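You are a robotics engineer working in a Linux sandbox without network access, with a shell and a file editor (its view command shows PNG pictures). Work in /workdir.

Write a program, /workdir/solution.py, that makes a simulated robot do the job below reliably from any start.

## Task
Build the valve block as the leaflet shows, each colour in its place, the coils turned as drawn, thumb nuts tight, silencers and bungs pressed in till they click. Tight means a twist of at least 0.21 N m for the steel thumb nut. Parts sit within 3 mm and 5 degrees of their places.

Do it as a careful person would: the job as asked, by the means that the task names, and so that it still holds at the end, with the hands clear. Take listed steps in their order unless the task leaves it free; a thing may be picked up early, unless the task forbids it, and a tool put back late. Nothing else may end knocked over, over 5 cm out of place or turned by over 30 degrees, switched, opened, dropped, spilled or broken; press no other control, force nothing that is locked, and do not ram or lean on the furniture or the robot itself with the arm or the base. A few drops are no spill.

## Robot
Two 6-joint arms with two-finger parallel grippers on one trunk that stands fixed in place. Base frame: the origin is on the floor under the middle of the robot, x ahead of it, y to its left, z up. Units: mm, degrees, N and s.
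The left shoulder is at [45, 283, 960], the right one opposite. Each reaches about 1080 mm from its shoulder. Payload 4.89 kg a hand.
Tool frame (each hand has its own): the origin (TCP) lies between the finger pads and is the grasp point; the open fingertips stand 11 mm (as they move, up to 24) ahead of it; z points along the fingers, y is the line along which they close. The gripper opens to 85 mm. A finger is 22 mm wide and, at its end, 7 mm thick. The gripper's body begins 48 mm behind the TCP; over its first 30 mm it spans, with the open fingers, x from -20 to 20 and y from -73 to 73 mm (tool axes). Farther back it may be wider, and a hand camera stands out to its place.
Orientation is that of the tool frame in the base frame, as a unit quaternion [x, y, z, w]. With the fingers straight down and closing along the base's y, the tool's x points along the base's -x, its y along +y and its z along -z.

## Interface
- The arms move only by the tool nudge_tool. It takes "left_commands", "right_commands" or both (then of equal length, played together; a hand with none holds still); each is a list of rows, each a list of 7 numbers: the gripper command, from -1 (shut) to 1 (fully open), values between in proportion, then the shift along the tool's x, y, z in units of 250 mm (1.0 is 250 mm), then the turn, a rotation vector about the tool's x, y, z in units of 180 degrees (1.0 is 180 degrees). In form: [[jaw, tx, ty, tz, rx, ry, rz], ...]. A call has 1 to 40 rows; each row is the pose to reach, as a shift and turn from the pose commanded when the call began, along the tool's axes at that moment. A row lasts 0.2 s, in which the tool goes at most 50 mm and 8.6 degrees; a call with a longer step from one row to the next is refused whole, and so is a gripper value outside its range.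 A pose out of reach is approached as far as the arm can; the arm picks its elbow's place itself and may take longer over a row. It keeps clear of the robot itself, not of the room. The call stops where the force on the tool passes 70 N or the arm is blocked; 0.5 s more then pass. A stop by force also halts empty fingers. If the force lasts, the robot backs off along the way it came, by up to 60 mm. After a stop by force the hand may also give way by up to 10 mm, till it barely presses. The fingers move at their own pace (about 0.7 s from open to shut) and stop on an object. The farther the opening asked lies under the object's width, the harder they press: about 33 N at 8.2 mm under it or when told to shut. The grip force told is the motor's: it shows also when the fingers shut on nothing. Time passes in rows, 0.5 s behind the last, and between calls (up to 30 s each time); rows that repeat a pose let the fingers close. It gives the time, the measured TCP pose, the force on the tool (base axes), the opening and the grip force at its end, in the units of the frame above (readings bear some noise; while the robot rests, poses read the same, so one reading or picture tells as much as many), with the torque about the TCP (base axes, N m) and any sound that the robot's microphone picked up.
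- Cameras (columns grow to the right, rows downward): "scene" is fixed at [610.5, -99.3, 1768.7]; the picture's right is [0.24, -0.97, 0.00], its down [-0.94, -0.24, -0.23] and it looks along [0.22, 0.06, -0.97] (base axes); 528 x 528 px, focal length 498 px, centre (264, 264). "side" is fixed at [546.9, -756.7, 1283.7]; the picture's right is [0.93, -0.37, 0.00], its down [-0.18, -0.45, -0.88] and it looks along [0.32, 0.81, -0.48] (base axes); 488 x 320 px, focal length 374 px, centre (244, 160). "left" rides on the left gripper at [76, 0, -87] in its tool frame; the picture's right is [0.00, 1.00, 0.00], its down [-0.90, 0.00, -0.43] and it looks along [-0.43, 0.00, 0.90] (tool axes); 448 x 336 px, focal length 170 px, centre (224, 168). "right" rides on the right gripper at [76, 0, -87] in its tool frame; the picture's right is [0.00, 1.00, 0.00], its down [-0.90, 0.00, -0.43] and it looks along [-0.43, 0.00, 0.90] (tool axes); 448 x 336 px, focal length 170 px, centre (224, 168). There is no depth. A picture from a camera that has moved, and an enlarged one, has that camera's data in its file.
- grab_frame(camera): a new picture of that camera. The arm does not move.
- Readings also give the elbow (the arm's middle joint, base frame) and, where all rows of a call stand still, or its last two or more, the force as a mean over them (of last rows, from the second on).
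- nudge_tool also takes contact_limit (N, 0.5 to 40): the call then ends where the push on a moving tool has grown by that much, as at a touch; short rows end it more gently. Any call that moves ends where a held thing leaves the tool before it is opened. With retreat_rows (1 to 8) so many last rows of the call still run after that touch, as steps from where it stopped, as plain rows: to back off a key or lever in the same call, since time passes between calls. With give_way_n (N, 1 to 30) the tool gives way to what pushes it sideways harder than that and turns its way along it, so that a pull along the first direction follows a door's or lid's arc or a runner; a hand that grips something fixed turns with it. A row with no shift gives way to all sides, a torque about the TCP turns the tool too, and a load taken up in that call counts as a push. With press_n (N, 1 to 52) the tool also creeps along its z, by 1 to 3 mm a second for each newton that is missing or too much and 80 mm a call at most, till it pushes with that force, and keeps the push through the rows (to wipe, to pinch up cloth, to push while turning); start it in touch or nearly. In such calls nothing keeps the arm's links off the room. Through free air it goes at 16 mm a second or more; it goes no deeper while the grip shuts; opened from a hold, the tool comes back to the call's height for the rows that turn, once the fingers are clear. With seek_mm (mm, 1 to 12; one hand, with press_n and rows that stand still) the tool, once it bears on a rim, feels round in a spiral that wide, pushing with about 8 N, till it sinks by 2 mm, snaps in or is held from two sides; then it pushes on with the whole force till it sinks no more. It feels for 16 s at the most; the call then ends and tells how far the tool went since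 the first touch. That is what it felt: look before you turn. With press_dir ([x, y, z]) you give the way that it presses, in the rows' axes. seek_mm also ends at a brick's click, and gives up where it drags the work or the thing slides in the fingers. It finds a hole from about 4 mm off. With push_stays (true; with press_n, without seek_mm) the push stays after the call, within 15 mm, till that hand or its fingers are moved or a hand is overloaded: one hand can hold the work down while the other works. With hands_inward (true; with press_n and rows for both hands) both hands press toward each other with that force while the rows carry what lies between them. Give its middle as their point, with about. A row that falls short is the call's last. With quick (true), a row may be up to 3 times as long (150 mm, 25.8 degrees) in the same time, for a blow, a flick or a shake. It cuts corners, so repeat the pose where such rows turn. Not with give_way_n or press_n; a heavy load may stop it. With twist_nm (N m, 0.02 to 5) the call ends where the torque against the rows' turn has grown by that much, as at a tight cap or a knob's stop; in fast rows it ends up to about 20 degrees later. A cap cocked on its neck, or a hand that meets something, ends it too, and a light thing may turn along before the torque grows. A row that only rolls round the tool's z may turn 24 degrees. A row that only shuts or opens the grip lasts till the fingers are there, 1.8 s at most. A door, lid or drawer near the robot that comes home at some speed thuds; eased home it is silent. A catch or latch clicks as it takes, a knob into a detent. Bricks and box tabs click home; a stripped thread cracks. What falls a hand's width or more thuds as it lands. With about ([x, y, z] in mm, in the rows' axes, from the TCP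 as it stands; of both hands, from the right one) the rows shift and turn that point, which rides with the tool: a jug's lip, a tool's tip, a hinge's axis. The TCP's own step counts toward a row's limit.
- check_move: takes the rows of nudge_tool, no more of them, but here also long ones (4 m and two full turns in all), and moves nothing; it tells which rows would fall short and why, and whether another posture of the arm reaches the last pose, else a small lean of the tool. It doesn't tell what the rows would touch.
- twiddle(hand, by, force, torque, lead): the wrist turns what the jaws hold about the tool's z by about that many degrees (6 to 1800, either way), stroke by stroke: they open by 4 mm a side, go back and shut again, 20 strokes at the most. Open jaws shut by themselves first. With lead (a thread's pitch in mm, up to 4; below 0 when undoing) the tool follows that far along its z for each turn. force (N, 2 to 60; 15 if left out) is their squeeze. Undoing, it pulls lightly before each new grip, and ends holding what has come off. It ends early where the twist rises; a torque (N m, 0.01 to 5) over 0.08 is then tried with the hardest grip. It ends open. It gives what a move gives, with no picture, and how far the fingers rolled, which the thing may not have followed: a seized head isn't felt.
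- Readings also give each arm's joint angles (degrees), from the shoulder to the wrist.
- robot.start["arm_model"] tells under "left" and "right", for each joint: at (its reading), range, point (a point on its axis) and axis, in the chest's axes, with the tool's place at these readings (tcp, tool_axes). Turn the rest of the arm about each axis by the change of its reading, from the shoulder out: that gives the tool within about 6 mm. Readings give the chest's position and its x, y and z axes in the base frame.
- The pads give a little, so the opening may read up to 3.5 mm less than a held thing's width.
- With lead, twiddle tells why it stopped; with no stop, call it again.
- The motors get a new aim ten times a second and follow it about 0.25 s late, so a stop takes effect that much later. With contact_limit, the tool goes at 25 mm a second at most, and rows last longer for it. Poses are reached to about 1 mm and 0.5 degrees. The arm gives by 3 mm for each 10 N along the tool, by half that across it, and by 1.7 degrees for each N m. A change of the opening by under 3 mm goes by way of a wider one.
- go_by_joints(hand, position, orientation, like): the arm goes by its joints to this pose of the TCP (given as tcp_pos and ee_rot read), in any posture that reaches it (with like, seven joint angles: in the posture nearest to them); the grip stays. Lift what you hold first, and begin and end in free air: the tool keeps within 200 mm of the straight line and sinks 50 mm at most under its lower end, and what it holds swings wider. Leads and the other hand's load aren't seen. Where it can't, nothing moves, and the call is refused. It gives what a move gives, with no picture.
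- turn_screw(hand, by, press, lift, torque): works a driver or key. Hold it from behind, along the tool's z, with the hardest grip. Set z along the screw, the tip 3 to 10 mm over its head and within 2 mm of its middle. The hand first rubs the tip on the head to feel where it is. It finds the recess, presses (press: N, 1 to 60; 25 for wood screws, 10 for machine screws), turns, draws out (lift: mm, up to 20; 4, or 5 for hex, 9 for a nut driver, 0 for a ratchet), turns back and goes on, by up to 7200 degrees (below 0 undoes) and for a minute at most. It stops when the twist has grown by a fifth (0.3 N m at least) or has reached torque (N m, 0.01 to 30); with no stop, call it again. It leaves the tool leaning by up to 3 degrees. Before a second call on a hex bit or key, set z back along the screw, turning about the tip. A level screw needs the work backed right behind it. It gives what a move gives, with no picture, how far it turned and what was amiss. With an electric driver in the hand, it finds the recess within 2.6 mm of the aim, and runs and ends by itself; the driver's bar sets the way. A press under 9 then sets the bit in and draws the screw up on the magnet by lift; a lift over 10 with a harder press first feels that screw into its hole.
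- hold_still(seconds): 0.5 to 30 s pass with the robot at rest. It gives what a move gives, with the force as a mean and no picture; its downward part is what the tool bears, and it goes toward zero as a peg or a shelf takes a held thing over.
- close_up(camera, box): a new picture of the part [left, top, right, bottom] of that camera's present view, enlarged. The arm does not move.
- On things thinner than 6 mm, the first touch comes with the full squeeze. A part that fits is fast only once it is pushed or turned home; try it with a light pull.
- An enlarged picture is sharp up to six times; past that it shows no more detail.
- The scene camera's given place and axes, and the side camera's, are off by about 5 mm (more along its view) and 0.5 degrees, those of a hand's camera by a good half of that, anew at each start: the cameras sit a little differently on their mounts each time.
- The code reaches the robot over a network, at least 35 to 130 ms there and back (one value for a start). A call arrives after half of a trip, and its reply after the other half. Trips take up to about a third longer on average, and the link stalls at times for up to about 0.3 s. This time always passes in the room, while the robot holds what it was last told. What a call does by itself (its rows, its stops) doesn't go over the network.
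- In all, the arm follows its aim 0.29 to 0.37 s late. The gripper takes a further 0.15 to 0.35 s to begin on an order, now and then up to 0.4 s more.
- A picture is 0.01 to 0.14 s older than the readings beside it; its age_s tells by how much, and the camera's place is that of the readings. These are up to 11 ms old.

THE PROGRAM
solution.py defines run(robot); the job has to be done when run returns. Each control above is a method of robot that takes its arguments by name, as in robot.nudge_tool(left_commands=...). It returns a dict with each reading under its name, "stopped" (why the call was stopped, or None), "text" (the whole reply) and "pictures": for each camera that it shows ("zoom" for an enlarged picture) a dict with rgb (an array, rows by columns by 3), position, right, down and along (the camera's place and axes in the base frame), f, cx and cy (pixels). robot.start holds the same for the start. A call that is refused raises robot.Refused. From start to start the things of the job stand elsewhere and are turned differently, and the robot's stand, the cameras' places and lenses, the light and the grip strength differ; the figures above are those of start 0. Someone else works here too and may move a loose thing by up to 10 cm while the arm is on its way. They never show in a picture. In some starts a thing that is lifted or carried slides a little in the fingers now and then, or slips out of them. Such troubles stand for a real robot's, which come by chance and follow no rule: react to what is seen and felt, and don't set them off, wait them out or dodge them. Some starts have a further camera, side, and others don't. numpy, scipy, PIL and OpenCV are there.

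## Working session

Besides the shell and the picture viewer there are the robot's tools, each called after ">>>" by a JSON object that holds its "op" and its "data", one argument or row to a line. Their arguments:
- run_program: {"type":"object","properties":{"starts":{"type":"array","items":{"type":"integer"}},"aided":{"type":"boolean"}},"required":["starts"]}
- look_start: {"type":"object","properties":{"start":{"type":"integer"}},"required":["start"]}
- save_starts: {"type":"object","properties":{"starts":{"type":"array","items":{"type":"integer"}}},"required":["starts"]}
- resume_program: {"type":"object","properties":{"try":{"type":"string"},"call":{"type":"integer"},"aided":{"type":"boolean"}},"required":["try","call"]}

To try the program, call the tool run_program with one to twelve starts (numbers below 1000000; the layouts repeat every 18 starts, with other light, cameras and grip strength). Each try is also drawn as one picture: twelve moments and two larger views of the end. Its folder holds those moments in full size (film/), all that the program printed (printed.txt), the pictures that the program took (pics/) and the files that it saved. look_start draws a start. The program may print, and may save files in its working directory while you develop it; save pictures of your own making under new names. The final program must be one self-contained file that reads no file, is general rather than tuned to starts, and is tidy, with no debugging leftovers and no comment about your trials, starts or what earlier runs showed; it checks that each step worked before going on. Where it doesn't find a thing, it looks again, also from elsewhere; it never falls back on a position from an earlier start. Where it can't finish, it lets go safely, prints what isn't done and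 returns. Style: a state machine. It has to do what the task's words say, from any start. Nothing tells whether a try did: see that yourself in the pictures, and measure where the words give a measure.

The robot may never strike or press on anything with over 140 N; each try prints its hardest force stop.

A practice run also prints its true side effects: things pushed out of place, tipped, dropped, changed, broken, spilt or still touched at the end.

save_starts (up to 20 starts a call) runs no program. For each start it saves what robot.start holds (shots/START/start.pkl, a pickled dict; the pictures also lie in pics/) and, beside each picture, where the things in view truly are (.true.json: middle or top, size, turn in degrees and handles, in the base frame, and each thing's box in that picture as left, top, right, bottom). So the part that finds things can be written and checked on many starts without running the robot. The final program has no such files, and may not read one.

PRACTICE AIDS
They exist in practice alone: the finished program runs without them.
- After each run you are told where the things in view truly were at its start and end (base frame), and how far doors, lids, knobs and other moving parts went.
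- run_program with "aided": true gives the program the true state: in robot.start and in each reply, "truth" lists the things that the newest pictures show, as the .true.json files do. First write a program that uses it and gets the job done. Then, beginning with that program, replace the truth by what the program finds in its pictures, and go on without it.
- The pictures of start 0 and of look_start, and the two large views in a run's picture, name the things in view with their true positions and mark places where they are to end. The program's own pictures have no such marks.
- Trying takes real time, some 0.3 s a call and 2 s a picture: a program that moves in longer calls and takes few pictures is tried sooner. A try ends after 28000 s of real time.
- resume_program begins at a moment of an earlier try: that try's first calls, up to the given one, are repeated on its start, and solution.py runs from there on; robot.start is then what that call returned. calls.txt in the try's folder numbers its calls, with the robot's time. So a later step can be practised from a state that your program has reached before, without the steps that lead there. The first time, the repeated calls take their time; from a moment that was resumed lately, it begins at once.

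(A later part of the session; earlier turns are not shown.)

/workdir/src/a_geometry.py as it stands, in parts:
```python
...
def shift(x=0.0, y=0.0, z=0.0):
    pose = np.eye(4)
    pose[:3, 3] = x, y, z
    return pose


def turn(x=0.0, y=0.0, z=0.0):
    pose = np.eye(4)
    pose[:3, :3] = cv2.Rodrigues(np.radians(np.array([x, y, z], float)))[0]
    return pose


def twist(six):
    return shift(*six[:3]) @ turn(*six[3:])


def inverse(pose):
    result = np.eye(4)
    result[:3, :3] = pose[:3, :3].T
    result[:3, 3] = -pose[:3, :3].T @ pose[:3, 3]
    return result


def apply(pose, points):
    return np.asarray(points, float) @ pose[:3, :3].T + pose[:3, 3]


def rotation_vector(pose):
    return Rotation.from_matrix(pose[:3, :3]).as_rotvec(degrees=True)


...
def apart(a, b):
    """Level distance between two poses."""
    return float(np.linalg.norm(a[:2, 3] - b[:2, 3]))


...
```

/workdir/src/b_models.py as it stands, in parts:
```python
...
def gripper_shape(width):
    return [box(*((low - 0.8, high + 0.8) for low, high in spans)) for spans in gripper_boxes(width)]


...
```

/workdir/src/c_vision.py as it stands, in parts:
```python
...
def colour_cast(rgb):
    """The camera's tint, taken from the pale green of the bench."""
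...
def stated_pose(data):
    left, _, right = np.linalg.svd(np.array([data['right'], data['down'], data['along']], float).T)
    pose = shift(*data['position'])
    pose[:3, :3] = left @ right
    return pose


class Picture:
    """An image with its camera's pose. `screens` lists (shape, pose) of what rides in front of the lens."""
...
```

```bash
cd /workdir && cat > src/d_robot.py <<'E'
# ----------------------------------------------------------------------------
# The robot
# ----------------------------------------------------------------------------


class Setback(Exception):
    """A step did not work."""


class Camera:
    def __init__(self, robot, name):
        self.robot, self.name = robot, name
        self.frame = robot.grab_frame(camera=name)['pictures'][name]
        self.tint = colour_cast(np.asarray(self.frame['rgb']))
        self.correction = np.eye(4)

    def stated(self):
        return stated_pose(self.frame)

    def screens(self):
        return []

    def overview(self):
        data = self.robot.grab_frame(camera=self.name)['pictures'][self.name]
        return Picture(data, self.correction, self.tint, self.screens())

    def close_up(self, point, span):
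        """A picture that is `span` mm high at this point."""
        size = np.array(np.shape(self.frame['rgb'])[1::-1])
        local = apply(inverse(self.stated() @ self.correction), point)
        scale = self.frame['f'] / max(local[2], 20)
        extent = size * np.clip(span * scale / size[1], 1 / 6, 1)
        corner = np.clip(local[:2] * scale + (size - extent) / 2, 0, size - extent)
        reply = self.robot.close_up(camera=self.name, box=np.r_[corner, np.minimum(corner + extent, size)].tolist())
        return Picture(reply['pictures']['zoom'], self.correction, self.tint, self.screens())


class HandCamera(Camera):
    MOUNT = shift(76, 0, -87) @ turn(y=-25.5) @ turn(z=90)

    def __init__(self, arm):
        super().__init__(arm.robot, arm.name)
        self.arm = arm

    def stated(self):
        return self.arm.pose @ self.MOUNT

    def screens(self):
        return [(gripper_shape(self.arm.width), self.arm.pose)]


FINGERS_DOWN = turn(y=180)
UPPER_ARM, FOREARM, WRIST_ASIDE, WRIST_AHEAD, HAND_LENGTH = 425.0, 392.0, 134.0, 100.0, 242.0
FULL_STRETCH, LINK_RADIUS = 815.0, 46.0
ROW_MM, ROW_DEGREES = 45.0, 8.0


def steps_between(start, goal, step):
    """Poses on the straight way to the goal, at most `step` mm and one row's turn apart."""
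    change = inverse(start) @ goal
    six = np.r_[change[:3, 3], rotation_vector(change)]
    count = int(max(np.linalg.norm(six[:3]) / step, np.linalg.norm(six[3:]) / ROW_DEGREES)) + 1
    return [start @ twist(six * number / count) for number in range(1, count + 1)]


class Arm:
    """One arm with its gripper and camera. `aim` is the pose that it was last told to take."""

    def __init__(self, robot, name):
        self.robot, self.name = robot, name
        self.side = 1 if name == 'left' else -1
        self.shoulder = np.array([60.0, 420.0 * self.side, 960.0])
        self.home = shift(330, 330 * self.side, 1060) @ FINGERS_DOWN
        self.reading = robot.hold_still(seconds=0.5)
        self.aim, self.aim_known = self.pose, False
        self.opening = min(self.width, FULL_OPENING)
        self.camera = HandCamera(self)
        self.block = None

    @property
    def pose(self):
        pose = shift(*self.reading[self.name + '_tcp_pos'])
        pose[:3, :3] = Rotation.from_quat(self.reading[self.name + '_ee_rot']).as_matrix()
        return pose

    @property
    def width(self):
        return float(self.reading[self.name + '_grip_width'])

    @property
    def at_home(self):
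        return np.linalg.norm(self.pose[:3, 3] - self.home[:3, 3]) < 10

    def posture(self, pose):
        """Heading, the forearm's end (out and up from the shoulder), and the wrist's pitch, lean and roll."""
        wrist = apply(pose, (0, 0, -HAND_LENGTH)) - self.shoulder
        out = np.sqrt(max(wrist[0] ** 2 + wrist[1] ** 2 - WRIST_ASIDE ** 2, 1.0))
        heading = np.degrees(np.arctan2(wrist[1], wrist[0]) + self.side * np.arctan2(WRIST_ASIDE, out))
        pitch, lean, roll = Rotation.from_matrix((turn(z=-heading) @ pose @ FINGERS_DOWN)[:3, :3]).as_euler('YXZ', degrees=True)
        end = np.array([out, 0, wrist[2]]) - apply(turn(y=pitch), (WRIST_AHEAD, 0, 0))
        return np.array([heading, end[0], end[2], pitch, lean, roll])

    def pose_at(self, posture):
        heading, out, up, pitch, lean, roll = posture
        return (shift(*self.shoulder) @ turn(z=heading) @ shift(out, -self.side * WRIST_ASIDE, up) @ turn(y=pitch)
                @ shift(x=WRIST_AHEAD) @ turn(x=lean) @ shift(z=-HAND_LENGTH) @ turn(z=roll) @ FINGERS_DOWN)

    def strain(self, pose):
        """How awkward the pose is for this arm; inf if it is out of reach."""
        _, out, up, pitch, lean, roll = self.posture(pose)
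        stretch = np.hypot(out, up)
        if not (stretch < FULL_STRETCH and out > 120 and -75 < pitch < 40 and abs(lean) < 55 and abs(roll) < 165):
            return np.inf
        return float(np.maximum(0, [(stretch - 785) / 15, (220 - out) / 60, (abs(roll) - 110) / 40, pitch / 40]).sum())

    def links(self, pose):
        """Centres of balls that enclose the wrist and the forearm."""
        heading, out, up = self.posture(pose)[:3]
        stretch = np.hypot(out, up)
        bend = np.arccos(np.clip((stretch ** 2 + UPPER_ARM ** 2 - FOREARM ** 2) / (2 * stretch * UPPER_ARM), -1, 1))
        elbow = apply(turn(y=-np.degrees(np.arctan2(up, out) + bend)), (UPPER_ARM, 0, 0))
        elbow, end, outer, inner = apply(shift(*self.shoulder) @ turn(z=heading),
                                         [elbow] + [(out, self.side * aside, up) for aside in (-7, 15, -WRIST_ASIDE - 15)])
        flange, wrist = apply(pose, [(0, 0, -175), (0, 0, -HAND_LENGTH)])
        return np.vstack([np.linspace(*ends) for ends in ((elbow, end, 12), (outer, inner, 7), (inner, wrist, 4), (wrist, flange, 4))])

    def _rows(self, poses, **options):
        changes = [inverse(self.aim) @ pose for pose in poses]
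        rows = [np.r_[2 * self.opening / FULL_OPENING - 1, change[:3, 3] / 250, rotation_vector(change) / 180].tolist()
                for change in changes]
        self.reading = self.robot.nudge_tool(**{self.name + '_commands': rows}, **options)
        self.aim = poses[-1]

    def _lose_aim(self, height_only=False):
        self.aim = shift(z=self.pose[2, 3] - self.aim[2, 3]) @ self.aim if height_only else self.pose
        self.aim_known = False

    def follow(self, poses):
        """Goes through these poses in free air."""
        for first in range(0, len(poses), 20):
            self._rows(poses[first:first + 20])
            if self.reading['stopped'] or np.linalg.norm(self.pose[:3, 3] - self.aim[:3, 3]) > 25:
                self._lose_aim()
                raise Setback(f"the {self.name} arm stopped short: {self.reading['stopped'] or 'out of reach'}")

    def land(self, goal):
        """Goes to the goal and ends with short downward rows, which the arm follows most exactly."""
        self.follow(steps_between(self.aim, shift(z=5) @ goal, 25) + [shift(z=2.5) @ goal, goal])

    def lift(self, height, gently=15.0):
        """Rises straight up, slowly at first."""
        clear = shift(z=min(height, gently)) @ self.aim
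        self.follow(steps_between(self.aim, clear, 5) + steps_between(clear, shift(z=height) @ self.aim, 35))

    def lower(self, depth, limit):
        """Sinks straight down till it touches; tells by how much it stayed short."""
        goal = shift(z=-depth) @ self.aim
        slow = shift(z=min(depth / 2, 20)) @ goal
        self._rows(steps_between(self.aim, slow, 6) + steps_between(slow, goal, 2.6), contact_limit=limit)
        if self.reading['stopped']:
            self._lose_aim(height_only=True)
        return self.pose[2, 3] - goal[2, 3]

    def press(self, force, rows=6, **options):
        """Presses straight down, then eases off; tells whether a click was heard."""
        down = (-self.aim[2, :3]).tolist()
        self._rows([self.aim] * rows, press_n=force, press_dir=down, **options)
        clicked = self.heard_click()
        if force > 4:
            self._rows([self.aim] * 5, press_n=1.5, press_dir=down)
        self._lose_aim(height_only=True)
        return clicked

    def heard_click(self):
        return any(line.startswith('heard') and ('snap' in line or 'click' in line) for line in self.reading['text'].splitlines())

    def grip(self, opening):
        self.opening = min(opening, FULL_OPENING)
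        self._rows([self.aim])

    def renew_aim(self):
        """In free air, makes the commanded pose equal to `aim` again after a touch."""
        if not self.aim_known:
            self.reading = self.robot.go_by_joints(
                hand=self.name, position=self.aim[:3, 3].tolist(), orientation=Rotation.from_matrix(self.aim[:3, :3]).as_quat().tolist(),
                like=self.reading[self.name + '_joint angles'])
            self.aim_known = True

    def screw(self, degrees, torque):
        """Runs the held nut down; tells how far it turned and whether the torque was reached."""
        self.reading = self.robot.twiddle(hand=self.name, by=degrees, torque=torque, lead=THREAD_PITCH)
        self.opening = self.width
        self._lose_aim()
        return self.reading['fingers rolled'], 'rose to the torque' in (self.reading['stopped'] or '')


E
grep -h -i "heard" runs/00[78]*/printed.txt | cut -c1-300
```

```text
  [5 rows 3.5s] t 82.6 [780.5, 78.6, 797.4] [-0.003, 1.0, -0.002, 0.001] F [0.0, -1.5, 11.5] M [0.01, -0.01, 0.0] w 16.3 33.0 ['heard: snap']
```

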